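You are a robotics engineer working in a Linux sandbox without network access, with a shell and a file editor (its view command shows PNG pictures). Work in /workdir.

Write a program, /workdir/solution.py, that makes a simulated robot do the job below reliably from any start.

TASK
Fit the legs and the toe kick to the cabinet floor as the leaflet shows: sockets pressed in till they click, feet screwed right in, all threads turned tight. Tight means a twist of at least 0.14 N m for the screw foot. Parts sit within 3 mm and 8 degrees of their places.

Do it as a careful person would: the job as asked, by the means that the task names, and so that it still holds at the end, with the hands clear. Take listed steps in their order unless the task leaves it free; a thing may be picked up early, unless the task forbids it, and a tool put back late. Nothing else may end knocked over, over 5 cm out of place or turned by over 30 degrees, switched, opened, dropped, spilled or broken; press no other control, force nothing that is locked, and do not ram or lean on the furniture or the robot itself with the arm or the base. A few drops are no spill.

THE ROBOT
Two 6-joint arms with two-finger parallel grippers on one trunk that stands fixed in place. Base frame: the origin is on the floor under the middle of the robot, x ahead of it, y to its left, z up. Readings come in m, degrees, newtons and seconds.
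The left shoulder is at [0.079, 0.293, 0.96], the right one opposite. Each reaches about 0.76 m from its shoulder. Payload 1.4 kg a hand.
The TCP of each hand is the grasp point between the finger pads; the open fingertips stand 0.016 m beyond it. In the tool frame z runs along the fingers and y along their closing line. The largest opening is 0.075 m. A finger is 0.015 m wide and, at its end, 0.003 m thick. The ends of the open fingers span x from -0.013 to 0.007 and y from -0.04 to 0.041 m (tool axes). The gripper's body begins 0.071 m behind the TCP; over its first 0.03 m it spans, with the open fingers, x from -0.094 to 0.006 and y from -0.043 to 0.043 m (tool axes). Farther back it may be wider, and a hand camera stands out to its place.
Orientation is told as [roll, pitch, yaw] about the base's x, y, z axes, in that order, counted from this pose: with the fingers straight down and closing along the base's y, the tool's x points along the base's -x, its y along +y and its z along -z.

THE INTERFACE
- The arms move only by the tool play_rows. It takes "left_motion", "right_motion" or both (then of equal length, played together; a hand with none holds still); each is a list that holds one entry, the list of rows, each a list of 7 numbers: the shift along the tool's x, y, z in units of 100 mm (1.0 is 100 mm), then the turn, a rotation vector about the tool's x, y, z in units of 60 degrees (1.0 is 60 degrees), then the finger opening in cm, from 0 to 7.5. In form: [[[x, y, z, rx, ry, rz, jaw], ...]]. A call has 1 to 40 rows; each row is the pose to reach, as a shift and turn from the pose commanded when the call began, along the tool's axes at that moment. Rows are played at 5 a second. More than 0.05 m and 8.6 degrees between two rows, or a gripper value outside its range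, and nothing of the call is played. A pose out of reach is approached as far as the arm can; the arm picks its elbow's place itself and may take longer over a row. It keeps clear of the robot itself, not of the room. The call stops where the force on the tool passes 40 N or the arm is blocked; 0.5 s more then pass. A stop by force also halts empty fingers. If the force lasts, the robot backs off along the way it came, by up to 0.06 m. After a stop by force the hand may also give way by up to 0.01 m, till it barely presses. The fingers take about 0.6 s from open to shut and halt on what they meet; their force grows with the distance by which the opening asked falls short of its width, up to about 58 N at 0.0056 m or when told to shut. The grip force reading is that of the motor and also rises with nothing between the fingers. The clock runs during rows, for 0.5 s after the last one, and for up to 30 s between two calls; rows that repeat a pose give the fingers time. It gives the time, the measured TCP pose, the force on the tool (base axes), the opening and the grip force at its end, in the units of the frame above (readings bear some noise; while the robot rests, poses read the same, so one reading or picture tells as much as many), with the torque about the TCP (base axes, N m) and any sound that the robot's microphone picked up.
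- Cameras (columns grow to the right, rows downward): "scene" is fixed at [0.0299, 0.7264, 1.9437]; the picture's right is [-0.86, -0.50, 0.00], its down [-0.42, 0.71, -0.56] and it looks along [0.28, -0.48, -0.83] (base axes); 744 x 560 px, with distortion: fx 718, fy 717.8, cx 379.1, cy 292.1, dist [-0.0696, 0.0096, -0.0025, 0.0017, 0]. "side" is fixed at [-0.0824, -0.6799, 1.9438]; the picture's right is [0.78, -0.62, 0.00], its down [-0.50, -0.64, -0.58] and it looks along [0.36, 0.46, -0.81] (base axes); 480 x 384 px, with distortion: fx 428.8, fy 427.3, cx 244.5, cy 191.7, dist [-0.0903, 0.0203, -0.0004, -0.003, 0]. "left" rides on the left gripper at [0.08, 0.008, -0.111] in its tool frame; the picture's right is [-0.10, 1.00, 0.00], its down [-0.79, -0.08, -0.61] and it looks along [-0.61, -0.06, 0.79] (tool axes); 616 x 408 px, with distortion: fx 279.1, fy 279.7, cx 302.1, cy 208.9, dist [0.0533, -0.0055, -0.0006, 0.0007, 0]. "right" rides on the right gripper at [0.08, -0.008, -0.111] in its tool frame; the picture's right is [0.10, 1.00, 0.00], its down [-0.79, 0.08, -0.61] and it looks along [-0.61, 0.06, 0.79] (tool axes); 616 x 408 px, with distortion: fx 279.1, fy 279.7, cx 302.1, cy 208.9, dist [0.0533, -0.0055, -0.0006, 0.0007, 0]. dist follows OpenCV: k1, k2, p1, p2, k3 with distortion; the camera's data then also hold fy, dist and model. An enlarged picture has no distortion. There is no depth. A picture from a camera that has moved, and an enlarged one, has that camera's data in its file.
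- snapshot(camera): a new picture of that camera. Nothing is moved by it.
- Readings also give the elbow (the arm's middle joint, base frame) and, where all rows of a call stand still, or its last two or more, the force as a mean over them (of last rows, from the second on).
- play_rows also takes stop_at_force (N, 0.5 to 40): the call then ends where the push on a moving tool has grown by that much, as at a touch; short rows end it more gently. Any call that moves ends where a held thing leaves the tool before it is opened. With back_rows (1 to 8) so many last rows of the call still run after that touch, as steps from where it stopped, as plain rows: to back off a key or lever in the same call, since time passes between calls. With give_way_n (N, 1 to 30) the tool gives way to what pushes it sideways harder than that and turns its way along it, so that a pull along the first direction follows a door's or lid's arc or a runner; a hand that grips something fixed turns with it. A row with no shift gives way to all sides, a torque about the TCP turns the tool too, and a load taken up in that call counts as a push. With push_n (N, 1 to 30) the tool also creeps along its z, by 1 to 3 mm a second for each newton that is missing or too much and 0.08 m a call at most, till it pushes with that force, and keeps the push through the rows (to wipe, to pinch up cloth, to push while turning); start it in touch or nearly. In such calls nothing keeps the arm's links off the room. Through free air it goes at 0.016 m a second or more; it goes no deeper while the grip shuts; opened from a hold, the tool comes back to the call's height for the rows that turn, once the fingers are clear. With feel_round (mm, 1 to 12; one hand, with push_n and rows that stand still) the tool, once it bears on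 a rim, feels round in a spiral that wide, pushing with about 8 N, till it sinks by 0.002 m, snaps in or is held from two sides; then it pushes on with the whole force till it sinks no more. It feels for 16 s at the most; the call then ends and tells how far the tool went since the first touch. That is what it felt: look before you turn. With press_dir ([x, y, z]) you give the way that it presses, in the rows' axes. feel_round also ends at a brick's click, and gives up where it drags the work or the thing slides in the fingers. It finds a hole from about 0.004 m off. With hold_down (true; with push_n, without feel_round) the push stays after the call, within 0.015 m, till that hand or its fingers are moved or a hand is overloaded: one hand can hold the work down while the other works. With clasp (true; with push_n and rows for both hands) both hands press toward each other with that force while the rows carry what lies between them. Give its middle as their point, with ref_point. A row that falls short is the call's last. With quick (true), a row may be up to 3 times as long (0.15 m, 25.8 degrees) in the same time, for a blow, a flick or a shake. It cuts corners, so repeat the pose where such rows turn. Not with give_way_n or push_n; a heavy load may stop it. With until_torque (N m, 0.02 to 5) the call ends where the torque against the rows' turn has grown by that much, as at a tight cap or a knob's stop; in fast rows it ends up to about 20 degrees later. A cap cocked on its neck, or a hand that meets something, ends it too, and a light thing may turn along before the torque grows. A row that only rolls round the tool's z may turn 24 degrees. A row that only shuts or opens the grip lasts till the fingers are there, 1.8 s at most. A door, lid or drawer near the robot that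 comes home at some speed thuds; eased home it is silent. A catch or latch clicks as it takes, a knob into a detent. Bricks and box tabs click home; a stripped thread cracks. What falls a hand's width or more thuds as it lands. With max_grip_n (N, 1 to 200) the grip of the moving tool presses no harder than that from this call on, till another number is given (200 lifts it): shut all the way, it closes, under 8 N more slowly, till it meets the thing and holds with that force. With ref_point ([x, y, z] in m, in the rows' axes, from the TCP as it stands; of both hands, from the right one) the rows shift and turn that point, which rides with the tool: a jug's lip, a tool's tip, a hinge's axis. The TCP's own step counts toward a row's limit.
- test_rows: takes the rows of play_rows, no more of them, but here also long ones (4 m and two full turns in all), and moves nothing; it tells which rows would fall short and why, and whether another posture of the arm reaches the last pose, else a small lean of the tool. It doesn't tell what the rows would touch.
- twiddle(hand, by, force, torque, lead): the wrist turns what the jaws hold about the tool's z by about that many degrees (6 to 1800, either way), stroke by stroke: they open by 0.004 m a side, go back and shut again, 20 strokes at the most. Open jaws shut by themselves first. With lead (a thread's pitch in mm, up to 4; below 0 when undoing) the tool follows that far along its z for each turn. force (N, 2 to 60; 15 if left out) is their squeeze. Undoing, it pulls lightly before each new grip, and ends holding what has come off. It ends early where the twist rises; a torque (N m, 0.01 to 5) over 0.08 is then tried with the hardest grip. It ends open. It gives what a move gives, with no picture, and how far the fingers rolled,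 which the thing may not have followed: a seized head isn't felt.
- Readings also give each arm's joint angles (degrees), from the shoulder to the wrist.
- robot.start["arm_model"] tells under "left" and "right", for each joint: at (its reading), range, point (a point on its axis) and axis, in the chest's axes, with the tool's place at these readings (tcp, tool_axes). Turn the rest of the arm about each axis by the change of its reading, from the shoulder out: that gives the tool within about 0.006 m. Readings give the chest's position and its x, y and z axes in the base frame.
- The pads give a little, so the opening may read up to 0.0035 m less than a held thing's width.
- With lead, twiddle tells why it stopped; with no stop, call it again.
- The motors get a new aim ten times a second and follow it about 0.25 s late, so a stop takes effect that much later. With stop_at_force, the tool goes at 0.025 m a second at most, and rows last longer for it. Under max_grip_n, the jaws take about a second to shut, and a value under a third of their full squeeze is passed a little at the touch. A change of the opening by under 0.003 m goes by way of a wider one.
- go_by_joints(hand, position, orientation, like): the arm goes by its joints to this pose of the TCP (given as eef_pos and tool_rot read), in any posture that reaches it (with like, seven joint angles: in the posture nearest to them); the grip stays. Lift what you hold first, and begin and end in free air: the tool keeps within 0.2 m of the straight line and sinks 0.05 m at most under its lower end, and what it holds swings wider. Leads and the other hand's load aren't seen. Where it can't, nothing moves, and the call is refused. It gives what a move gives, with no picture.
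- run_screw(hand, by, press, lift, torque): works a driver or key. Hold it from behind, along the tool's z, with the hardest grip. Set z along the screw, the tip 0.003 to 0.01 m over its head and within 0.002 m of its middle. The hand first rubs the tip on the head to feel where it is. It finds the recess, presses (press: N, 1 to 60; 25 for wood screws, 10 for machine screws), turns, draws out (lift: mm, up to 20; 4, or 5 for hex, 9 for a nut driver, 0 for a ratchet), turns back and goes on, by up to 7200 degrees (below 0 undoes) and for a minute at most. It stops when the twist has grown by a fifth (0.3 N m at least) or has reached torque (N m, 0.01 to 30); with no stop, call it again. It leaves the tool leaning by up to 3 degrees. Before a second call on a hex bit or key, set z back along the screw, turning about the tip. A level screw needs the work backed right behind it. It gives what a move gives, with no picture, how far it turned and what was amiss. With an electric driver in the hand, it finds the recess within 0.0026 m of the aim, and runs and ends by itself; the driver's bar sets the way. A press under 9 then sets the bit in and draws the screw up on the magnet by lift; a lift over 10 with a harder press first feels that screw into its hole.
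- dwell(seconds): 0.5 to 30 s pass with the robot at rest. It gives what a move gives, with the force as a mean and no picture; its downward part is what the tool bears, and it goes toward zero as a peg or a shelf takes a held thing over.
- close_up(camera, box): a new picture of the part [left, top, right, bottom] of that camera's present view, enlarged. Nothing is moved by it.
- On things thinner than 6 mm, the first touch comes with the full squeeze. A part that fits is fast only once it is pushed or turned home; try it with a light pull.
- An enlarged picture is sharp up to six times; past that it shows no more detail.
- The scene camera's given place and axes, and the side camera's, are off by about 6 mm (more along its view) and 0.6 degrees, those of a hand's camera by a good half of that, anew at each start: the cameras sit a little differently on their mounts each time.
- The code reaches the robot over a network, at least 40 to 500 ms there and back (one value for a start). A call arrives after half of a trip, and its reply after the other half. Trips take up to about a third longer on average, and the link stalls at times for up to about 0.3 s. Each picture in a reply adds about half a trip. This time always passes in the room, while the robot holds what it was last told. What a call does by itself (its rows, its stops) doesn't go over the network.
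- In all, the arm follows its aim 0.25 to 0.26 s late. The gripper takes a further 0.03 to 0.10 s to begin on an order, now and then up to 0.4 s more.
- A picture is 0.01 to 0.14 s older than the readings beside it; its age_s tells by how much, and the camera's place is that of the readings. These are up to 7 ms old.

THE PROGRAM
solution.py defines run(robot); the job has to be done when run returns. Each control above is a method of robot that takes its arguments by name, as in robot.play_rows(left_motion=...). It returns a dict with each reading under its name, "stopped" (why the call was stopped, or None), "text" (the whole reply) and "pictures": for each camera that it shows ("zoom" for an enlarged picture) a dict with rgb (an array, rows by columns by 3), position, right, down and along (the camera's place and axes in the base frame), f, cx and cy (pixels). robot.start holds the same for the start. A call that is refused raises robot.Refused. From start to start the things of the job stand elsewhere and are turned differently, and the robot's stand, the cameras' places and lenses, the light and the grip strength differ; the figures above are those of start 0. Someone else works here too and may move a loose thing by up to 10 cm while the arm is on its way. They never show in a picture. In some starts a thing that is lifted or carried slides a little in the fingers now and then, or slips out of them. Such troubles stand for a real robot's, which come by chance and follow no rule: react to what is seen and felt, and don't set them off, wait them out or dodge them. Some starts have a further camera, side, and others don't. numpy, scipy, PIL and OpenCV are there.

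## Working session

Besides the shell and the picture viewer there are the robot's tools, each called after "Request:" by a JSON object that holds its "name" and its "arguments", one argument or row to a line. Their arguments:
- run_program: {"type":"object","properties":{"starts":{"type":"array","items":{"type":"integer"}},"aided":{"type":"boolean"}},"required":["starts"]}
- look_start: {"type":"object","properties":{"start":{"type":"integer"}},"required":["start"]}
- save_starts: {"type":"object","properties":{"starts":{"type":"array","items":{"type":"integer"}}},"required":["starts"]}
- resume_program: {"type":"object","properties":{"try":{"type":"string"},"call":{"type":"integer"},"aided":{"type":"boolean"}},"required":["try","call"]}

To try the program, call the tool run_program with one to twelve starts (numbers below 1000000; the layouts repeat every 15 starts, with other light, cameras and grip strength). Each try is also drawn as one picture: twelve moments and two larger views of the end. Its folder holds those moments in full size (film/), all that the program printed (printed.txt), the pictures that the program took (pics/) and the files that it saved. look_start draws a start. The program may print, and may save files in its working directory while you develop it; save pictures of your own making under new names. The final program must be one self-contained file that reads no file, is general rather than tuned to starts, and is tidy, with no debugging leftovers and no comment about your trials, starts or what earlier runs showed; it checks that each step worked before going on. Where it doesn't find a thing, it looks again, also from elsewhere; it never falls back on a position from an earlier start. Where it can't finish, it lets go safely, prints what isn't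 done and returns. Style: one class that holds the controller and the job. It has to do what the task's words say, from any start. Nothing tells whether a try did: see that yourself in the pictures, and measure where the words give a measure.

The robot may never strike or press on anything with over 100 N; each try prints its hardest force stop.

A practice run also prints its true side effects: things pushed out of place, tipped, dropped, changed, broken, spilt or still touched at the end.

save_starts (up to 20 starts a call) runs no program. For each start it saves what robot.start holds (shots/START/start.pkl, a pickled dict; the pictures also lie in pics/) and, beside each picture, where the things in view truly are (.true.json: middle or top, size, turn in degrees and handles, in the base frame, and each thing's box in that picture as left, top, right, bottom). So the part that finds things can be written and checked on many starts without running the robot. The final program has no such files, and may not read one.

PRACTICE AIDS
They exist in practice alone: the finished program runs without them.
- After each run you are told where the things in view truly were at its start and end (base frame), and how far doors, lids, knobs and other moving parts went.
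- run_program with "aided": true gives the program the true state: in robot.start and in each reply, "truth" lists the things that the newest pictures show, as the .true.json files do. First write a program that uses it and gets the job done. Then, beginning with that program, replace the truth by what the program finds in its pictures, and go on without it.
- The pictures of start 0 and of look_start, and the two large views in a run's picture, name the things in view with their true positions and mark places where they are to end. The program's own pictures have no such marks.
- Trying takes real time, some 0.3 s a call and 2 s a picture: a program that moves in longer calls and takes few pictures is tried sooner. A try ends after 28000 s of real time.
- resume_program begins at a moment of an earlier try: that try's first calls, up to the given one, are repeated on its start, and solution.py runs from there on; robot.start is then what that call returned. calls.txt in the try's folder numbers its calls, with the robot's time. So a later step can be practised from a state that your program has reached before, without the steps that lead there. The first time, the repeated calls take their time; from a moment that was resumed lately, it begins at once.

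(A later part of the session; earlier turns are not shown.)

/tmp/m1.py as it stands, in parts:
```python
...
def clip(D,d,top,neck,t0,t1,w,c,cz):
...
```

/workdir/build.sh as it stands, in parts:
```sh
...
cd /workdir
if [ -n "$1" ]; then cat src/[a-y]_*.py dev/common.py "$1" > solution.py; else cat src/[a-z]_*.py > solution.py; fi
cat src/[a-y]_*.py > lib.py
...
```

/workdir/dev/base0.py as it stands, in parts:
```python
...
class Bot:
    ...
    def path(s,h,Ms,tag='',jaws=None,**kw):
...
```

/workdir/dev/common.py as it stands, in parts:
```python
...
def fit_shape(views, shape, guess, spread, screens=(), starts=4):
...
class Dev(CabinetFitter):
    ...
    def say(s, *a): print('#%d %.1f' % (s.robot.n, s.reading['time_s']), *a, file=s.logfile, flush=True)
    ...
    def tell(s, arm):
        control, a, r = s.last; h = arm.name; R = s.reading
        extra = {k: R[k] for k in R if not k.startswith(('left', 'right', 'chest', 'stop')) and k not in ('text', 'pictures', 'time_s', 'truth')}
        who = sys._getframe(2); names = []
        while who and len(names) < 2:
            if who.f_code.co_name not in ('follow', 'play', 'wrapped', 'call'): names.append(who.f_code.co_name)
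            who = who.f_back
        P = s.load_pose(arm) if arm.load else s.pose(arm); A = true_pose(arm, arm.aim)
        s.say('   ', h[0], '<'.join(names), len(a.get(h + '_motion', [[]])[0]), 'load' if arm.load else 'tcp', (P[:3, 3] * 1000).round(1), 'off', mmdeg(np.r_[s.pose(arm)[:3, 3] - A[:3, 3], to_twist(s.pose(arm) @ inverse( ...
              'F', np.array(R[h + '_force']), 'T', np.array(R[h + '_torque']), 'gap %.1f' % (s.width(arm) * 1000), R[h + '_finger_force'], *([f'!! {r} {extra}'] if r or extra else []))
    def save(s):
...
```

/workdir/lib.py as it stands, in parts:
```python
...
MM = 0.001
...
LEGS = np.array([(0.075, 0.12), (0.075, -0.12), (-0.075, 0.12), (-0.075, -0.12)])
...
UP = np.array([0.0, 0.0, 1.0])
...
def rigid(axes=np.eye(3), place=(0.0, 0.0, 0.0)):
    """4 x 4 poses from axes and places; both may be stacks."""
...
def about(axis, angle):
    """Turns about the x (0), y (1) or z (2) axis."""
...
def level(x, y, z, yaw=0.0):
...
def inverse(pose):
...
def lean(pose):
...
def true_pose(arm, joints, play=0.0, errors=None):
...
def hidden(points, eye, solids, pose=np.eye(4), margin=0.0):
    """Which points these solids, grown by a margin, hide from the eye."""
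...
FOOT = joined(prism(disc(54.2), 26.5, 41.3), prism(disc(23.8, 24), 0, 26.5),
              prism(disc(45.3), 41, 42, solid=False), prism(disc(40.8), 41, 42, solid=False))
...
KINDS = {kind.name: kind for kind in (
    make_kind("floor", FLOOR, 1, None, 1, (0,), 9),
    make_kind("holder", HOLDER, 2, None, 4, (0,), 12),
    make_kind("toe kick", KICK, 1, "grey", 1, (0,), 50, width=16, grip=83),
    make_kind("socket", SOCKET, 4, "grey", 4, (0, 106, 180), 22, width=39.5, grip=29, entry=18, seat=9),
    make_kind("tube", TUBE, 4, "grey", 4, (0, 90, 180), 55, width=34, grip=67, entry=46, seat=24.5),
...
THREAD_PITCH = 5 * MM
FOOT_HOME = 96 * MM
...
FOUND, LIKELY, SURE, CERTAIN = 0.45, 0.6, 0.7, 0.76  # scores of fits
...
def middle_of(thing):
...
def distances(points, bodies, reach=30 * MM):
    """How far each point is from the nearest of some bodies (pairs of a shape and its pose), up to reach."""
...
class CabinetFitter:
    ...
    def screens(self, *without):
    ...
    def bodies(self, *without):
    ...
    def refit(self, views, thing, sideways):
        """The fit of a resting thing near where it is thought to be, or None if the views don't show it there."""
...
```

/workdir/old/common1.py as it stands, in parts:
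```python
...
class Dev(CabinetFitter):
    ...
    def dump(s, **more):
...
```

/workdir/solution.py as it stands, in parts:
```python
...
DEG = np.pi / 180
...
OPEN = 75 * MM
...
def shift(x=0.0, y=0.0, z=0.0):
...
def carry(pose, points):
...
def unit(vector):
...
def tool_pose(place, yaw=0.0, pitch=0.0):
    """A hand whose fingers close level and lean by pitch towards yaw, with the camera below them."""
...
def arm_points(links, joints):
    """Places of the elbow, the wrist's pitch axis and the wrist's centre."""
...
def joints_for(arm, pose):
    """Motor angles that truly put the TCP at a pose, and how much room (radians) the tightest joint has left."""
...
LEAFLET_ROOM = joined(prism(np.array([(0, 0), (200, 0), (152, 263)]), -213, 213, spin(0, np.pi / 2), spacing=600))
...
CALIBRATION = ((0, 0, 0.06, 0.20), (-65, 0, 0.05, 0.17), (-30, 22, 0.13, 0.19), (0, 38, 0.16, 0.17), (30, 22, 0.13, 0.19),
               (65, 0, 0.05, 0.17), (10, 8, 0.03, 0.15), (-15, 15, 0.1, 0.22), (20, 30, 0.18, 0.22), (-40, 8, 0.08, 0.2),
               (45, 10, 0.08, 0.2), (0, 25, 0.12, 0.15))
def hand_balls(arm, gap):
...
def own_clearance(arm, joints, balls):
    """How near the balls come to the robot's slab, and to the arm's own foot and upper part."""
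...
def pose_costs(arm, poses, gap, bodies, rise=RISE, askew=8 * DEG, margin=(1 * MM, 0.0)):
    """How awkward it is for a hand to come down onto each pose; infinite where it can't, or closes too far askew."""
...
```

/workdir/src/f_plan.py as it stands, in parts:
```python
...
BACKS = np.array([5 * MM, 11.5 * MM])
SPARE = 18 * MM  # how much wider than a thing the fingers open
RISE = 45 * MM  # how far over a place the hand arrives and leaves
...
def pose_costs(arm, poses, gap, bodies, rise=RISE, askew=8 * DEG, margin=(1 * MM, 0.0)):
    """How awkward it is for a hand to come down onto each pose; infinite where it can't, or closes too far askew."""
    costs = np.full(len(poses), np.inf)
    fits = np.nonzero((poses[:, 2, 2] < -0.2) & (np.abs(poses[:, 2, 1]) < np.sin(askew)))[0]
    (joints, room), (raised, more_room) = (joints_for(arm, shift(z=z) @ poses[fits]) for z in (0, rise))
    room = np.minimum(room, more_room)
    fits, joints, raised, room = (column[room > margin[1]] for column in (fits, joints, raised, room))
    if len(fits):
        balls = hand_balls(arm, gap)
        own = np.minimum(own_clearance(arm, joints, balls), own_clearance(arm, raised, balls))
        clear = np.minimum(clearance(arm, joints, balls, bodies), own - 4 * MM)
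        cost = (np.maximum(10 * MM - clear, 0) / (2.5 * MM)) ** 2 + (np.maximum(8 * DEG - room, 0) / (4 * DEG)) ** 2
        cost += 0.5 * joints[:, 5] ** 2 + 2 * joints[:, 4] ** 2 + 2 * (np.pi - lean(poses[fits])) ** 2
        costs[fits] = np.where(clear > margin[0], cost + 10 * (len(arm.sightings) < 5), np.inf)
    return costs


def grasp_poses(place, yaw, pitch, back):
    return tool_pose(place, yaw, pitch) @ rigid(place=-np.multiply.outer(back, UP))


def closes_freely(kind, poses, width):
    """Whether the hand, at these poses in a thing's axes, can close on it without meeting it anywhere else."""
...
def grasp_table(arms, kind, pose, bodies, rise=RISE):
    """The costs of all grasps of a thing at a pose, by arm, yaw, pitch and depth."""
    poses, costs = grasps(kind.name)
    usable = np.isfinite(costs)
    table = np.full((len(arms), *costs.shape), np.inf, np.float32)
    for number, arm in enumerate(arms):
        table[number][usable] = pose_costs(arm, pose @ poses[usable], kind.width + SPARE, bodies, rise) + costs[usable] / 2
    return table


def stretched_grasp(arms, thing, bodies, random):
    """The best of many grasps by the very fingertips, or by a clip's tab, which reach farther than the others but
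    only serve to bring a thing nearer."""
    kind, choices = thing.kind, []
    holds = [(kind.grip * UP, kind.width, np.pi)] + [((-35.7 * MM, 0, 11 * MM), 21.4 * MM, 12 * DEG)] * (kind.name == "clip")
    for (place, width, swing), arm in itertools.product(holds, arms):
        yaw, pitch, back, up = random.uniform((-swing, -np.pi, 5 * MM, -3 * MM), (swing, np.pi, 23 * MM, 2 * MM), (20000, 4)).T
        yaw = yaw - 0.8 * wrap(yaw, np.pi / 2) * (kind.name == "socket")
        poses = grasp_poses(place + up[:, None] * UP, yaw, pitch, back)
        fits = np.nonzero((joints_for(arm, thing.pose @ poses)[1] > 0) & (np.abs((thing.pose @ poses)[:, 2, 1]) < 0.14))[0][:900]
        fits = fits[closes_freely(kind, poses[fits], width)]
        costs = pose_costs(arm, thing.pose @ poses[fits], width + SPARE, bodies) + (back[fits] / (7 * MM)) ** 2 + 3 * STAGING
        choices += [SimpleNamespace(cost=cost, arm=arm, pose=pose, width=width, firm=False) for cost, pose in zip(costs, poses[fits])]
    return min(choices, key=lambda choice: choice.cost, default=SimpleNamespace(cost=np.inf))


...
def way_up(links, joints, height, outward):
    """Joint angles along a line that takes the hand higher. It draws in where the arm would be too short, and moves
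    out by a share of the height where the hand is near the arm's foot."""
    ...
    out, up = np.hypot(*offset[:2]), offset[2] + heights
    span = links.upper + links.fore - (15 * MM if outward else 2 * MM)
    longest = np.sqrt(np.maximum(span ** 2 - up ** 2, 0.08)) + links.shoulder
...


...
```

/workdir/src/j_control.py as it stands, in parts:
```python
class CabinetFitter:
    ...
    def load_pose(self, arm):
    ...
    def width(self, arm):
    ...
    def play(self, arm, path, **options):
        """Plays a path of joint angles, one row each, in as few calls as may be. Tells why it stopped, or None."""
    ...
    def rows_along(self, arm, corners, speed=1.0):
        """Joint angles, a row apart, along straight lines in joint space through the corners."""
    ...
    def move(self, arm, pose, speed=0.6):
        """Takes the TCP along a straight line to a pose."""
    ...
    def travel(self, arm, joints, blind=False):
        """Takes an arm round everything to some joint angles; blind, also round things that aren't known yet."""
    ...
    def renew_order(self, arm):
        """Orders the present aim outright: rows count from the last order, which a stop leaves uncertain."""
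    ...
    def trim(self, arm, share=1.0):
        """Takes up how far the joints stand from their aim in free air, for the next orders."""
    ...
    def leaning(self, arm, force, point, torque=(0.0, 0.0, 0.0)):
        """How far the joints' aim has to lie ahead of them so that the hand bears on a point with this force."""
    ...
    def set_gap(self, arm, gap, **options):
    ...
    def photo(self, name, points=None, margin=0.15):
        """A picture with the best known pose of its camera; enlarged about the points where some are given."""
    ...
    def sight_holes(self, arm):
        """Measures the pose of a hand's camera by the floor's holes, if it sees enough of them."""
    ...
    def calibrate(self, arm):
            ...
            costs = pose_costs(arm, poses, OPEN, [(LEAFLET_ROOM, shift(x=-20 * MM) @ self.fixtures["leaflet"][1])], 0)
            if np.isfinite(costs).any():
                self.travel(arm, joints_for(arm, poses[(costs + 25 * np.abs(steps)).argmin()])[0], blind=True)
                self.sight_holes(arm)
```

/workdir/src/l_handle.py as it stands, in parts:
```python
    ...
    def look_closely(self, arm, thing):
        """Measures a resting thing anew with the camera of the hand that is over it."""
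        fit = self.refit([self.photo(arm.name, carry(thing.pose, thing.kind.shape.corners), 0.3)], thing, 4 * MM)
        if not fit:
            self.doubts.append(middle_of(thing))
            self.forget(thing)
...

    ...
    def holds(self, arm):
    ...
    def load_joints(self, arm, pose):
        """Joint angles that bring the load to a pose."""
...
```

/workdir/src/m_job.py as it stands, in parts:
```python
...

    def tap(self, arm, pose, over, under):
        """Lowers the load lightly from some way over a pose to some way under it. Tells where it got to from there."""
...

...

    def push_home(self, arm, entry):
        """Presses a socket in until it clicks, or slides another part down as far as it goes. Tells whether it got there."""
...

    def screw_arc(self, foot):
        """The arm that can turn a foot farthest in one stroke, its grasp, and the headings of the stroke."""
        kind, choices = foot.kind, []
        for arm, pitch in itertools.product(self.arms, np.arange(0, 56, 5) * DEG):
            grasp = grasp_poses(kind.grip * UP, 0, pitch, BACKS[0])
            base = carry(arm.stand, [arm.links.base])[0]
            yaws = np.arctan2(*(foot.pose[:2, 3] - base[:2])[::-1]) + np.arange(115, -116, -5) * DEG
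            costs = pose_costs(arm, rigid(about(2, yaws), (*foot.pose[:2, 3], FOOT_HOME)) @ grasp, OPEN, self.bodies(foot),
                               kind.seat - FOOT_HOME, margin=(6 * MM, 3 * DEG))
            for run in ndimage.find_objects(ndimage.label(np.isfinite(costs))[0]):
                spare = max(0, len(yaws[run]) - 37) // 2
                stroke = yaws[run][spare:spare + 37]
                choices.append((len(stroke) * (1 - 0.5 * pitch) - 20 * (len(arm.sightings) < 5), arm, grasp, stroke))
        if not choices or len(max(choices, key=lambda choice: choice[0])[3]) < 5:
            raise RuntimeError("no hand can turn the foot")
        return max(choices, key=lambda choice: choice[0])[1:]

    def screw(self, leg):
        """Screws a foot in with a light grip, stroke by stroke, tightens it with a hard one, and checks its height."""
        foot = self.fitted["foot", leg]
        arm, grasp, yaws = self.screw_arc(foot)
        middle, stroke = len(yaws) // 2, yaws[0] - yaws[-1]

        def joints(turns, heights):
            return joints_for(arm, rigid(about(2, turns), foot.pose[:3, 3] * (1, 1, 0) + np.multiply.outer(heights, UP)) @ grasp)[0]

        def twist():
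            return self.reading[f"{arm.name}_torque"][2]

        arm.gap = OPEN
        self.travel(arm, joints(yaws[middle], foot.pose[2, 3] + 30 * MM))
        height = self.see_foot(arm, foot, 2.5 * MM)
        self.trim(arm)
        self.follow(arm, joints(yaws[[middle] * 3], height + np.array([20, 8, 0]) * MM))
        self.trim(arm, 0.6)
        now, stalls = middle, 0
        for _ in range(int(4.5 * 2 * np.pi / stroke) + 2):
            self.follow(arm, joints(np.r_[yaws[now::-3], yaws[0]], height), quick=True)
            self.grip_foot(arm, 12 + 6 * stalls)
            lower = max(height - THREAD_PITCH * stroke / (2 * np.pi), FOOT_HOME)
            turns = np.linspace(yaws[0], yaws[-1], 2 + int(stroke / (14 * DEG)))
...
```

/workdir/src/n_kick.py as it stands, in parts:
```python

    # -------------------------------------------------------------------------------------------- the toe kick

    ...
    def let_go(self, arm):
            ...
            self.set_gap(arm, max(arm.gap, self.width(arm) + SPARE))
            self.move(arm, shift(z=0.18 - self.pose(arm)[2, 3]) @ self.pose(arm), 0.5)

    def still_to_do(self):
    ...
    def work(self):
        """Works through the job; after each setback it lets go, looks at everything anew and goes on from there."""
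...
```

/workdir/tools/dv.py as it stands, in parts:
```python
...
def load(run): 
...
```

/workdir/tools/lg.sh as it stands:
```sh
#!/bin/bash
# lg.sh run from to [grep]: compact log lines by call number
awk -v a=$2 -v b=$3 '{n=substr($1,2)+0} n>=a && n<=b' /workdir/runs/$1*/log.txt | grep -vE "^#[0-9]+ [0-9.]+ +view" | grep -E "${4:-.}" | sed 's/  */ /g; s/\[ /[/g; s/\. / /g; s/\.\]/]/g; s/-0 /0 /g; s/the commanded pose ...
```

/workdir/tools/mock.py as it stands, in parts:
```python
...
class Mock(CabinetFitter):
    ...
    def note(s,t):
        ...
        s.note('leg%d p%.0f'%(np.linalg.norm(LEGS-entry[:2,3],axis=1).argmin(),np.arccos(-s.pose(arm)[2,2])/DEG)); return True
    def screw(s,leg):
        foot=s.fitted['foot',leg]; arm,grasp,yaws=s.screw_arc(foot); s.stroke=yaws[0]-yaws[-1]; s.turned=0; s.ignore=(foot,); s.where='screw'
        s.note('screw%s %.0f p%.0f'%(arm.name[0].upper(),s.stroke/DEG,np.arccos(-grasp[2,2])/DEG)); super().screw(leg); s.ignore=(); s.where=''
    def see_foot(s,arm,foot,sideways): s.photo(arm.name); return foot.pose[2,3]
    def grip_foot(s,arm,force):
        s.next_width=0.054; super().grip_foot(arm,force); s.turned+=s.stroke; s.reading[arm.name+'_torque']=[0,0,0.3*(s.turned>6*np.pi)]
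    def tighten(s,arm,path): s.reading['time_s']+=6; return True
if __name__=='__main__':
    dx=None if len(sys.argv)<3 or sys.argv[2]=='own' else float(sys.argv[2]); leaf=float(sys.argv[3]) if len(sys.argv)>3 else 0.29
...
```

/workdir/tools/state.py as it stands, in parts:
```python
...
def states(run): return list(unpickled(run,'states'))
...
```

```bash
cd /workdir && cat > /tmp/t4.py <<'E'
import sys; sys.path.insert(0,'/workdir/tools')
from state import *
S=states('015_start2'); arm=S[0][1]['arms'][1]
base = carry(arm.stand, [arm.links.base])[0]
turn,pitch,back,height=CALIBRATION[3]
yaw = np.arctan2(-base[1], -base[0]) + turn * DEG
place = np.array([-back * np.cos(yaw), -back * np.sin(yaw), height])
steps = np.arange(-0.15, 0.25, 0.01)
poses = tool_pose(place + np.outer(steps, np.r_[unit(base[:2] - place[:2]), 0]), yaw, pitch * DEG)
costs = pose_costs(arm, poses, OPEN, [(LEAFLET_ROOM, shift(x=0.3))], 0); k=(costs + 25 * np.abs(steps)).argmin()
for n in range(k-2,k+3):
    q,r=joints_for(arm,poses[n]); print(n==k,poses[n][:3,3].round(3),(q/DEG).round(),round(r/DEG),own_clearance(arm,q[None],hand_balls(arm,OPEN))*1000,costs[n].round(1),[p.round(3) for p in arm_points(arm.links,q)])
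E
python3 /tmp/t4.py; grep -n "" runs/014_start0/solution.py | sed -n '/def run/,$p' | head -40
```

```text
False [-0.122 -0.068  0.17 ] [ 30. -37. 149.  24.   0.   4.] 26 [30.] 0.9 [array([-0.062, -0.369,  1.17 ]), array([ 0.156, -0.246,  1.134]), array([ 0.2  , -0.221,  1.08 ])]
False [-0.131 -0.073  0.17 ] [ 30. -40. 150.  26.   0.   4.] 25 [26.8047] 0.9 [array([-0.071, -0.375,  1.161]), array([ 0.147, -0.251,  1.134]), array([ 0.191, -0.225,  1.08 ])]
True [-0.14  -0.078  0.17 ] [ 30. -44. 151.  29.   0.   5.] 24 [16.9065] 0.9 [array([-0.081, -0.38 ,  1.151]), array([ 0.138, -0.256,  1.134]), array([ 0.183, -0.23 ,  1.08 ])]
False [-0.148 -0.083  0.17 ] [ 30. -47. 152.  31.   0.   5.] 23 [7.0518] 8.6 [array([-0.09 , -0.385,  1.141]), array([ 0.129, -0.26 ,  1.134]), array([ 0.174, -0.235,  1.08 ])]
False [-0.157 -0.088  0.17 ] [ 30. -50. 153.  34.   0.   5.] 22 [-2.728] inf [array([-0.098, -0.391,  1.129]), array([ 0.121, -0.265,  1.134]), array([ 0.165, -0.24 ,  1.08 ])]
898:def run(robot):
899:    s=Dev(robot); L,arm=s.arms; s.park(L); rng=np.random.default_rng(int(abs(robot.start['right_eef_pos'][0])*1e4)); out=[]
900:    s.play(arm,s.rows_along(arm,[backward(arm.links,tool_pose([0.40,-0.3,0.93]))[0]]))
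901:    try:
902:        while len(out)<330:
903:            az=rng.uniform(-125,70)*DEG; z=rng.uniform(0.76,1.02); yaw=az+rng.uniform(-115,115)*DEG; pitch=rng.uniform(-35,50)*DEG; r1=rng.uniform(0.02,0.16)
904:            P=lambda r: tool_pose([0.06+r*np.cos(az),-0.3+r*np.sin(az),z],yaw,pitch)
905:            rs=np.arange(0.40,0.08,-0.01); poses=np.array([P(r) for r in rs]); q,st=backward(arm.links,poses)
906:            ok=((q>arm.links.limits[:,0]+DEG)&(q<arm.links.limits[:,1]-DEG)).all(1)&(st>0.003)
907:            if ok.sum()<8: continue
908:            a=ok.argmax(); b=a+np.r_[~ok[a:],True].argmax()
909:            if b-a<8: continue
910:            lead=forward(arm.links,np.linspace(arm.aim,q[a],8)[1:-1]); poses=poses[a:b]
911:            out.append((len(lead),poses,test(s,arm,np.concatenate([lead,poses]))))
912:        print(out[0][2]); print(out[1][2])
913:        # what a call says when it falls short, and where the commanded pose is afterwards
914:        r=s.move(arm,s.arms[1].stand@tool_pose([0.15,-0.3,0.80])); print(r,s.reading['text']); print({k:v for k,v in s.reading.items() if k not in('pictures','truth','text')}.keys()); print(arm.aim/DEG,arm.joints/DEG)
915:        a=s.read_pose('right'); s.call('play_rows',right_motion=[[[0,0,0,0,0,0,7.5]]*3]); print(mmdeg(to_twist(inverse(a)@s.read_pose('right'))),s.reading['text'][:300])
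916:    finally: s.dump(out=out)
```

```bash
cd /workdir && python3 - <<'E'
def sub(p,*pairs):
    s=open(p).read()
    for a,b in zip(pairs[::2],pairs[1::2]):
        assert s.count(a)==1,(p,a,s.count(a)); s=s.replace(a,b)
    open(p,'w').write(s)
open('/workdir/tools/edit.py','w').write('''def sub(p,*pairs):
    s=open(p).read()
    for a,b in zip(pairs[::2],pairs[1::2]):
        assert s.count(a)==1,(p,a,s.count(a)); s=s.replace(a,b)
    open(p,'w').write(s)
def between(p,a,b,new):
    s=open(p).read(); i=s.index(a); j=s.index(b,i) if b else len(s); open(p,'w').write(s[:i]+new+s[j:])
''')
import sys; sys.path.insert(0,'/workdir/tools')
from edit import *
sub('src/f_plan.py',
"SPARE = 18 * MM ","PAD = np.array([-3 * MM, 0, 0])  # the middle of the finger pads in the tool's axes\nSPARE = 18 * MM ",
"rigid(place=-np.multiply.outer(back, UP))","rigid(place=-PAD - np.multiply.outer(back, UP))",
"        cost += 0.5 * joints","        cost += (np.maximum(25 * MM - own, 0) / (9 * MM)) ** 2\n        cost += 0.5 * joints",
"def grasp_poses(",'''def in_sight(arm, poses, point, bodies):
    """Whether the hand's camera, with the hand at each pose, sees a point past the bodies that don't lie right at it."""
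    cameras, seen = (poses @ arm.mount)[:, :3, 3], np.ones(len(poses), bool)
    for shape, pose in bodies:
        if seen.any() and 6 * MM < distances(point[None], [(shape, pose)], 0.15)[0] < 0.15:
            seen &= ~hidden(cameras, point, shape.solids, pose, 4 * MM)
    return seen


def grasp_poses(''',
"""        table[number][usable] = pose_costs(arm, pose @ poses[usable], kind.width + SPARE, bodies, rise) + costs[usable] / 2
""","""        table[number][usable] = pose_costs(arm, pose @ poses[usable], kind.width + SPARE, bodies, rise) + costs[usable] / 2
        fits = np.isfinite(table[number])
        seen = in_sight(arm, shift(z=rise) @ pose @ poses[fits], carry(pose, [kind.middle * UP])[0], bodies)
        table[number][fits] += np.where(seen, 0, np.inf)
""",
"""        fits = fits[closes_freely(kind, poses[fits], width)]
""","""        fits = fits[closes_freely(kind, poses[fits], width)]
        fits = fits[in_sight(arm, shift(z=RISE) @ thing.pose @ poses[fits], middle_of(thing), bodies)]
""")
sub('src/j_control.py',
"""            if np.isfinite(costs).any():
                self.travel(arm, joints_for(arm, poses[(costs + 25 * np.abs(steps)).argmin()])[0], blind=True)
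                self.sight_holes(arm)
""","""            if np.isfinite(costs).any():
                try:
                    self.travel(arm, joints_for(arm, poses[(costs + 25 * np.abs(steps)).argmin()])[0], blind=True)
                except RuntimeError:
                    self.renew_order(arm)
                self.sight_holes(arm)
""")
sub('src/l_handle.py',
"""        fit = self.refit([self.photo(arm.name, carry(thing.pose, thing.kind.shape.corners), 0.3)], thing, 4 * MM)
        if not fit:
""","""        corners = carry(thing.pose, thing.kind.shape.corners)
        fit = self.refit([self.photo(arm.name, corners, 0.3)], thing, 4 * MM)
        if not fit or fit.score < LIKELY:
            fits = (fit, self.refit([self.photo(arm.name, corners, 1.0)], thing, 10 * MM))
            fit = max(filter(None, fits), key=lambda one: one.score, default=None)
        if not fit:
""")
between('src/m_job.py','    def tap(self','    def push_home(','''    def tap(self, arm, pose, force):
        """Lowers the load onto a pose and bears on it lightly. Tells where it got to from there."""
        path = np.array([self.load_joints(arm, shift(z=height * MM) @ pose) for height in (10, 10, 7, 4, 1.5, -2, -5)])
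        stopped = self.play(arm, path[:4])
        self.trim(arm, 0.6)
        stopped = stopped or self.play(arm, path[4:] + np.outer((0, 0.5, 1), self.leaning(arm, -UP * force, pose[:3, 3])))
        if not self.holds(arm) or (stopped and "reach" not in stopped):
            raise RuntimeError(f"the {arm.load.kind.name} was stopped over its leg: {stopped}")
        return self.load_pose(arm)[:3, 3] - pose[:3, 3]

    def feel_in(self, arm, entry):
        """Taps wherever the opening most likely is, until the part sinks in and goes home. Tells whether it did."""
        offsets = np.moveaxis(np.mgrid[-20:21, -20:21], 0, -1) * 0.25 * MM
        squares = (offsets ** 2).sum(-1) / MM ** 2
        belief, heights, drift = np.exp(-squares / 2) + 0.03 * np.exp(-squares / 12), [], np.zeros(2)
        for _ in range(12):
            aim = offsets.reshape(-1, 2)[ndimage.gaussian_filter(belief, 3.2).argmax()]
            rim = np.clip(np.median(heights) + 1 * MM, -2 * MM, 4 * MM) if heights else 0.0
            reached = self.tap(arm, shift(*aim - drift, rim) @ entry, 5 if arm.load.kind.name == "socket" else 3) + (*aim - drift, rim)
            sunk = reached[2] < np.median([-0.7 * MM, *heights]) - 1.3 * MM
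            if sunk and self.push_home(arm, shift(*reached[:2]) @ entry):
                return True
            heights.append(reached[2])
            drift = np.clip(drift + 0.4 * (reached[:2] - aim), -3 * MM, 3 * MM)
            belief *= 1 - 0.9 / (1 + np.exp((np.linalg.norm(offsets - reached[:2], axis=-1) - 1 * MM) / (0.2 * MM)))
        return False

''')
between('src/m_job.py','    def screw_arc(self',None,'''    def screw_arc(self, foot):
        """The arm that can turn a foot farthest in one stroke, its grasp, and the middle and the angle of the stroke."""
        kind, choices = foot.kind, []
        for arm, pitch in itertools.product(self.arms, np.arange(0, 56, 5) * DEG):
            grasp = grasp_poses(kind.grip * UP, 0, pitch, BACKS[0] * np.sin(pitch))
            base = carry(arm.stand, [arm.links.base])[0]
            yaws = np.arctan2(*(foot.pose[:2, 3] - base[:2])[::-1]) + np.arange(115, -116, -5) * DEG
            costs = pose_costs(arm, rigid(about(2, yaws), (*foot.pose[:2, 3], FOOT_HOME)) @ grasp, OPEN, self.bodies(foot),
                               kind.seat - FOOT_HOME, margin=(6 * MM, 5 * DEG))
            for run in ndimage.find_objects(ndimage.label(np.isfinite(costs))[0]):
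                stroke = min(np.ptp(yaws[run]), np.pi)
                merit = stroke * (1 - 0.6 * pitch) - 2 * (len(arm.sightings) < 5)
                choices += [SimpleNamespace(arm=arm, grasp=grasp, foot=foot, middle=yaws[run].mean(), stroke=stroke, merit=merit)] * (stroke > 0.3)
        if not choices:
            raise RuntimeError("no hand can turn the foot")
        return max(choices, key=lambda choice: choice.merit)

    def arc_joints(self, arc, turns, heights):
        """Joint angles for the hand at a foot, turned clockwise from the middle of its stroke, with the foot at some heights."""
        places = np.r_[arc.axis, 0] + np.multiply.outer(heights, UP)
        return joints_for(arc.arm, rigid(about(2, arc.middle - np.asarray(turns)), places) @ arc.grasp)[0]

    def screw(self, leg):
        """Screws a foot in with a light grip by as much as the pictures show to be left, then tightens it with a hard one."""
        foot = self.fitted["foot", leg]
        arc = self.screw_arc(foot)
        arm, arc.axis, arc.arm.gap, tight = arc.arm, foot.pose[:2, 3], OPEN, False
        self.travel(arm, self.arc_joints(arc, 0, foot.kind.seat + 30 * MM))
        for _ in range(10):
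            height = self.see_foot(arm, foot)
            if not hasattr(foot, "home"):
                foot.home = np.clip(height - foot.kind.seat, -3 * MM, 3 * MM) + FOOT_HOME
            left = (height - foot.home) / THREAD_PITCH * 2 * np.pi
            if tight and height < foot.home + 2.5 * MM:
                return self.tight.add(leg)
            arc.axis = (foot.pose[:2, 3] + LEGS[leg]) / 2
            self.trim(arm)
            self.follow(arm, self.arc_joints(arc, 0, height + np.array([20, 8, 0]) * MM))
            self.trim(arm, 0.5)
            if left > 50 * DEG and not tight:
                height = self.spin_foot(arc, height, left)
            else:
                tight = self.tighten(arc, height)
                foot.home -= 0.6 * MM * (not tight)
            self.follow(arm, self.arc_joints(arc, 0, np.linspace(height, foot.kind.seat + 30 * MM, 4)))
        raise RuntimeError("the foot doesn't come right in and tight")

    def see_foot(self, arm, foot):
        """Measures a foot on its tube, and tells the height of its lower end."""
        view = self.photo(arm.name, carry(foot.pose, FOOT.corners), 0.5)
        spread = np.r_[np.array([3, 3, 3]) * MM, 1.5 * DEG, 1.5 * DEG, 1e-4]
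        fits = [fit_shape([view], FOOT, level(*foot.pose[:2, 3], z), spread, self.screens(foot), 2)
                for z in np.linspace(FOOT_HOME, foot.kind.seat, 3)]
        fit = max(filter(None, fits), key=lambda one: one.merit, default=None)
        if not fit or fit.score < FOUND:
            self.fitted = {key: part for key, part in self.fitted.items() if part is not foot}
            raise RuntimeError("the foot isn't seen on its tube")
        foot.pose = level(*carry(fit.pose, [foot.kind.grip * UP])[0, :2], fit.pose[2, 3])
        return fit.pose[2, 3]

    def swing(self, arc, start, end, heights, lead=0.0):
        """Turns the hand about the foot's axis."""
        count = 2 + int(abs(end - start) / (14 * DEG))
        self.follow(arc.arm, self.arc_joints(arc, np.linspace(start, end, count), np.linspace(*heights, count)) + lead, quick=True)

    def grip_foot(self, arm, force):
        self.set_gap(arm, 0, max_grip_n=force)
        if abs(self.width(arm) - KINDS["foot"].width) > 5 * MM:
            raise RuntimeError("the fingers didn't close on the foot")

    def open_hand(self, arm):
        self.play(arm, arm.joints[None])
        self.set_gap(arm, OPEN)

    def spin_foot(self, arc, height, angle):
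        """Turns a foot in by an angle, stroke by stroke, with a grip that slips at the stop. Tells how high it should be then."""
        strokes = int(np.ceil(angle / arc.stroke))
        arm, half, now = arc.arm, angle / strokes / 2, 0.0
        for _ in range(strokes):
            self.swing(arc, now, -half, (height, height))
            self.grip_foot(arm, 14)
            lower = height - THREAD_PITCH * half / np.pi
            self.swing(arc, -half, half, (height - 1 * MM, lower - 1 * MM))
            now, height, stalled = half, lower, self.reading[f"{arm.name}_torque"][2] > 0.2
            self.open_hand(arm)
            if stalled:
                break
        self.swing(arc, now, 0.0, (height, height))
        return height

    def tighten(self, arc, height):
        """Twists a foot with the hardest grip, a little farther each time. Tells whether it stood the twist."""
        arm, tight = arc.arm, False
        turns = np.arange(-1, 1, 4 * DEG / min(arc.stroke / 2, 35 * DEG)) * min(arc.stroke / 2, 35 * DEG)
        self.swing(arc, 0.0, turns[0], (height, height))
        self.grip_foot(arm, 200)
        for turn in turns[1:]:
            self.follow(arm, self.arc_joints(arc, [turn], height - 1 * MM))
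            tight = self.reading[f"{arm.name}_torque"][2] > TIGHT
            if tight:
                break
        self.open_hand(arm)
        self.swing(arc, turn, 0.0, (height, height))
        return tight
''')
sub('src/n_kick.py',
"""            self.move(arm, shift(z=0.18 - self.pose(arm)[2, 3]) @ self.pose(arm), 0.5)
""","""            self.follow(arm, self.rows_along(arm, way_up(arm.links, arm.aim, 0.18 - self.pose(arm)[2, 3], 0), 0.5))
""")
sub('src/f_plan.py',"(15 * MM if outward else 2 * MM)","(15 * MM if outward else 5 * MM)")
sub('dev/common.py',"'gap %.1f' % (s.width(arm) * 1000), R[h + '_finger_force'],","'gap %.1f' % (s.width(arm) * 1000), R[h + '_finger_force'], 'q', (arm.joints / DEG).round().astype(int), 'e', ((arm.sent - arm.joints) / DEG).round(2),")
sub('tools/lg.sh',"s/<next_step//'","s/<next_step//' | sed -E \"${Q:-s/ q \\[.*e \\[[^]]*\\]//}\"")
between('tools/mock.py','    def screw(s','if __name__','''    def screw(s,leg):
        foot=s.fitted['foot',leg]; arc=s.screw_arc(foot); s.ignore=(foot,); s.where='screw'
        s.note('screw%s %.0f p%.0f'%(arc.arm.name[0].upper(),arc.stroke/DEG,180-lean(arc.grasp)/DEG)); super().screw(leg); s.ignore=(); s.where=''
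    def see_foot(s,arm,foot): s.photo(arm.name); return foot.pose[2,3]
    def grip_foot(s,arm,force): s.next_width=0.054; super().grip_foot(arm,force); s.reading[arm.name+'_torque']=[0,0,0.5*(force>99)]
    def spin_foot(s,arc,h,a): arc.foot.pose[2,3]=super().spin_foot(arc,h,a); return arc.foot.pose[2,3]
''')
E
cat > dev/e_screw.py <<'E'
MOST_SETBACKS = 3
TIGHT = 0.6
class One(Dev):
    def open_legs(s, name): return [] if name == 'clip' else [leg for leg in [s.leg] if (name, leg) not in s.fitted]
    def still_to_do(s): return [] if s.tight else ['leg']
    def true(s, tag):
        T = s.robot.snapshot(camera='scene').get('truth'); c = carry(inverse(s.arms[0].stand), [(*LEGS[s.leg], 0)])[0]
        s.say('TRUE', tag, [(t['name'][4:], t['centre'], t['yaw'], t['tilt']) for t in T if t['name'] in ('screw foot', 'leg tube', 'leg socket') and np.hypot(*(t['centre'] - c)[:2]) < 0.04])
    def open_hand(s, arm): super().open_hand(arm); s.true('open')
    def see_foot(s, arm, foot): s.true('see'); h = super().see_foot(arm, foot); s.say('HEIGHT %.2f' % (h * 1000), foot.pose[:2, 3] * 1000); return h
    def follow(s, arm, path, **o):
        super().follow(arm, path, **o)
        if sys._getframe(1).f_code.co_name == 'tighten': s.true('step')
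def run(robot):
    pickle.dump(robot.start, open('start.pkl', 'wb'))
    s = One(robot); s.leg = int(abs(robot.start['right_eef_pos'][0]) * 1e4) % 2; s.work(); s.save()
    arm = s.arms[1]; base = carry(arm.stand, [arm.links.base])[0]
    try:
        s.travel(arm, np.array([-35, 40, 60, 40, 0, 0]) * DEG)
        for fold in (30, 24, 19, 15, 12, 9):
            q = np.array([-35, 75 - fold / 2, fold + 13.8, 45 - fold / 2, 0, 0]) * DEG
            s.follow(arm, s.rows_along(arm, [arm.aim, q], 0.5)); P = true_pose(arm, q); s.say('FOLD', fold)
            for speed in (0.4, 0.6):
                s.move(arm, shift(z=-45 * MM) @ P, speed); s.move(arm, P, speed)
    except RuntimeError as e: print(e)
    print('t', s.reading['time_s'], 'real %.0f cpu %.0f' % (time.time() - s.t0, time.process_time()))
E
./build.sh dev/e_screw.py; export OMP_NUM_THREADS=1 OPENBLAS_NUM_THREADS=1; (timeout 300 python3 tools/mock.py 4,8,0 > /tmp/m0.txt 2>&1 & timeout 300 python3 tools/mock.py 13,12,6 > /tmp/m1.txt 2>&1; wait); cat /tmp/m0.txt /tmp/m1.txt | sed 's/socket/S/g; s/tube/T/g; s/foot/F/g; s/clip/C/g; s/toe kick/K/g' | sed -E 's/[LR]S\([-0-9,]*\)p[0-9]+ leg[0-9] p[0-9]+ //g' | cut -c1-900
```

```text
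Traceback (most recent call last):
  File "/workdir/tools/mock.py", line 86, in <module>
    try: m.work()
         ~~~~~~^^
  File "/workdir/lib.py", line 1987, in work
    self.next_step()
    ~~~~~~~~~~~~~~^^
  File "/workdir/lib.py", line 1974, in next_step
    self.screw(slack[0])
    ~~~~~~~~~~^^^^^^^^^^
  File "/workdir/tools/mock.py", line 76, in screw
    F=s.fitted['F',leg]; arc=s.screw_arc(F); s.ignore=(F,); s.where='screw'
                                   ~~~~~~~~~~~^^^^^^
  File "/workdir/lib.py", line 1723, in screw_arc
    choices += [SimpleNamespace(arm=arm, grasp=grasp, F=F, middle=yaws[run].mean(), stroke=stroke, merit=merit)] * (stroke > 0.3)
               ~~~~~~~~~~~~~~~~~~~~~~~~~~~~~~~~~~~~~~~~~~~~~~~~~~~~~~~~~~~~~~~~~~~~~~~~~~~~~~~~~~~~~~~~~~~~~~~~~~~~~~~~^~~~~~~~~~~~~~~~
TypeError: can't multiply sequence by non-int of type 'numpy.bool'
== 4 sim 515 cpu 14 calls 166 pics 70 RT(31,211)p40 leg1 p40 LT(-57,430)p30 leg0 p30 LT(-50,488)p20 leg2 p20 LT(219,232)p50 leg3 p50 RC(23,-446)p0 leg3 p0 RC(257,-222)p51 down(31,284)t0 LC(31,284)p5 leg2 p5 RF(-145,-333)p20 leg1 p20
Traceback (most recent call last):
  File "/workdir/tools/mock.py", line 86, in <module>
    try: m.work()
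         ~~~~~~^^
  File "/workdir/lib.py", line 1987, in work
    self.next_step()
    ~~~~~~~~~~~~~~^^
  File "/workdir/lib.py", line 1974, in next_step
    self.screw(slack[0])
    ~~~~~~~~~~^^^^^^^^^^
  File "/workdir/tools/mock.py", line 76, in screw
    F=s.fitted['F',leg]; arc=s.screw_arc(F); s.ignore=(F,); s.where='screw'
                                   ~~~~~~~~~~~^^^^^^
  File "/workdir/lib.py", line 1723, in screw_arc
    choices += [SimpleNamespace(arm=arm, grasp=grasp, F=F, middle=yaws[run].mean(), stroke=stroke, merit=merit)] * (stroke > 0.3)
               ~~~~~~~~~~~~~~~~~~~~~~~~~~~~~~~~~~~~~~~~~~~~~~~~~~~~~~~~~~~~~~~~~~~~~~~~~~~~~~~~~~~~~~~~~~~~~~~~~~~~~~~~^~~~~~~~~~~~~~~~
TypeError: can't multiply sequence by non-int of type 'numpy.bool'
== 8 sim 592 cpu 25 calls 202 pics 83 LT(-27,453)p20 leg0 p20 LT(37,437)p30 leg1 p30 LT(-144,432)p20 leg2 p20 LT(218,261)p35 leg3 p35 RF(125,-433)p10 down(-74,-1)t0 RC(254,-288)p50 down(-90,-240)t0 RC(-90,-240)p0 leg3 p0 LK(190,-7)p32 RC(261,-103)p53 down(46,-1)t0 LC(46,-1)p5 leg2 p5 LF(-74,-1)p10 leg0 p10
Traceback (most recent call last):
  File "/workdir/tools/mock.py", line 86, in <module>
    try: m.work()
         ~~~~~~^^
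  File "/workdir/lib.py", line 1987, in work
    self.next_step()
    ~~~~~~~~~~~~~~^^
  File "/workdir/lib.py", line 1974, in next_step
    self.screw(slack[0])
    ~~~~~~~~~~^^^^^^^^^^
  File "/workdir/tools/mock.py", line 76, in screw
    F=s.fitted['F',leg]; arc=s.screw_arc(F); s.ignore=(F,); s.where='screw'
                                   ~~~~~~~~~~~^^^^^^
  File "/workdir/lib.py", line 1723, in screw_arc
    choices += [SimpleNamespace(arm=arm, grasp=grasp, F=F, middle=yaws[run].mean(), stroke=stroke, merit=merit)] * (stroke > 0.3)
               ~~~~~~~~~~~~~~~~~~~~~~~~~~~~~~~~~~~~~~~~~~~~~~~~~~~~~~~~~~~~~~~~~~~~~~~~~~~~~~~~~~~~~~~~~~~~~~~~~~~~~~~~^~~~~~~~~~~~~~~~
TypeError: can't multiply sequence by non-int of type 'numpy.bool'
== 0 sim 533 cpu 17 calls 176 pics 74 LT(54,167)p5 down(15,314)t90 LT(-114,332)p20 leg0 p20 LT(202,259)p40 leg1 p40 LT(-31,452)p20 leg3 p20 LT(15,314)p25 leg2 p65 RC(119,-439)p10 leg3 p10 RC(326,-349)p54 down(31,285)t0 LC(31,285)p0 leg2 p0 RF(-127,-444)p15 leg1 p15
Traceback (most recent call last):
  File "/workdir/tools/mock.py", line 86, in <module>
    try: m.work()
         ~~~~~~^^
  File "/workdir/lib.py", line 1987, in work
    self.next_step()
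    ~~~~~~~~~~~~~~^^
  File "/workdir/lib.py", line 1974, in next_step
    self.screw(slack[0])
    ~~~~~~~~~~^^^^^^^^^^
  File "/workdir/tools/mock.py", line 76, in screw
    F=s.fitted['F',leg]; arc=s.screw_arc(F); s.ignore=(F,); s.where='screw'
                                   ~~~~~~~~~~~^^^^^^
  File "/workdir/lib.py", line 1723, in screw_arc
    choices += [SimpleNamespace(arm=arm, grasp=grasp, F=F, middle=yaws[run].mean(), stroke=stroke, merit=merit)] * (stroke > 0.3)
               ~~~~~~~~~~~~~~~~~~~~~~~~~~~~~~~~~~~~~~~~~~~~~~~~~~~~~~~~~~~~~~~~~~~~~~~~~~~~~~~~~~~~~~~~~~~~~~~~~~~~~~~~^~~~~~~~~~~~~~~~
TypeError: can't multiply sequence by non-int of type 'numpy.bool'
== 13 sim 617 cpu 38 calls 206 pics 83 LT(116,410)p20 leg0 p20 LT(156,243)p35 leg1 p35 LT(264,321)p30 leg2 p30 LT(33,181)p3 down(-75,0)t90 LT(-75,0)p30 leg3 p60 RC(244,-217)p25 down(-134,240)t0 LC(-134,240)p0 leg2 p0 RK(189,6)p32 RC(247,-50)p35 down(-135,-345)t0 RC(-135,-345)p0 leg3 p0 RF(-85,-452)p5 leg1 p5
Traceback (most recent call last):
  File "/workdir/tools/mock.py", line 86, in <module>
    try: m.work()
         ~~~~~~^^
  File "/workdir/lib.py", line 1987, in work
    self.next_step()
    ~~~~~~~~~~~~~~^^
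  File "/workdir/lib.py", line 1974, in next_step
    self.screw(slack[0])
    ~~~~~~~~~~^^^^^^^^^^
  File "/workdir/tools/mock.py", line 76, in screw
    F=s.fitted['F',leg]; arc=s.screw_arc(F); s.ignore=(F,); s.where='screw'
                                   ~~~~~~~~~~~^^^^^^
  File "/workdir/lib.py", line 1723, in screw_arc
    choices += [SimpleNamespace(arm=arm, grasp=grasp, F=F, middle=yaws[run].mean(), stroke=stroke, merit=merit)] * (stroke > 0.3)
               ~~~~~~~~~~~~~~~~~~~~~~~~~~~~~~~~~~~~~~~~~~~~~~~~~~~~~~~~~~~~~~~~~~~~~~~~~~~~~~~~~~~~~~~~~~~~~~~~~~~~~~~~^~~~~~~~~~~~~~~~
TypeError: can't multiply sequence by non-int of type 'numpy.bool'
== 12 sim 480 cpu 9 calls 153 pics 66 LT(79,455)p30 leg0 p30 LT(-105,469)p20 leg2 p20 LT(239,330)p70 leg1 p70 LT(187,249)p45 leg3 p45 RC(146,-423)p40 leg3 p40 RC(156,-323)p50 leg2 p50 RF(-80,-437)p20 leg1 p20
Traceback (most recent call last):
  File "/workdir/tools/mock.py", line 86, in <module>
    try: m.work()
         ~~~~~~^^
  File "/workdir/lib.py", line 1987, in work
    self.next_step()
    ~~~~~~~~~~~~~~^^
  File "/workdir/lib.py", line 1974, in next_step
    self.screw(slack[0])
    ~~~~~~~~~~^^^^^^^^^^
  File "/workdir/tools/mock.py", line 76, in screw
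    F=s.fitted['F',leg]; arc=s.screw_arc(F); s.ignore=(F,); s.where='screw'
                                   ~~~~~~~~~~~^^^^^^
  File "/workdir/lib.py", line 1723, in screw_arc
    choices += [SimpleNamespace(arm=arm, grasp=grasp, F=F, middle=yaws[run].mean(), stroke=stroke, merit=merit)] * (stroke > 0.3)
               ~~~~~~~~~~~~~~~~~~~~~~~~~~~~~~~~~~~~~~~~~~~~~~~~~~~~~~~~~~~~~~~~~~~~~~~~~~~~~~~~~~~~~~~~~~~~~~~~~~~~~~~~^~~~~~~~~~~~~~~~
TypeError: can't multiply sequence by non-int of type 'numpy.bool'
== 6 sim 515 cpu 16 calls 162 pics 70 LT(-58,497)p20 leg0 p20 LT(70,253)p25 leg1 p25 LT(266,194)p35 leg3 p35 LT(152,459)p30 down(30,286)t90 LT(30,286)p30 leg2 p60 RC(153,-231)p0 leg3 p0 RC(279,-382)p35 leg2 p35 RF(88,-455)p5 leg1 p5
```

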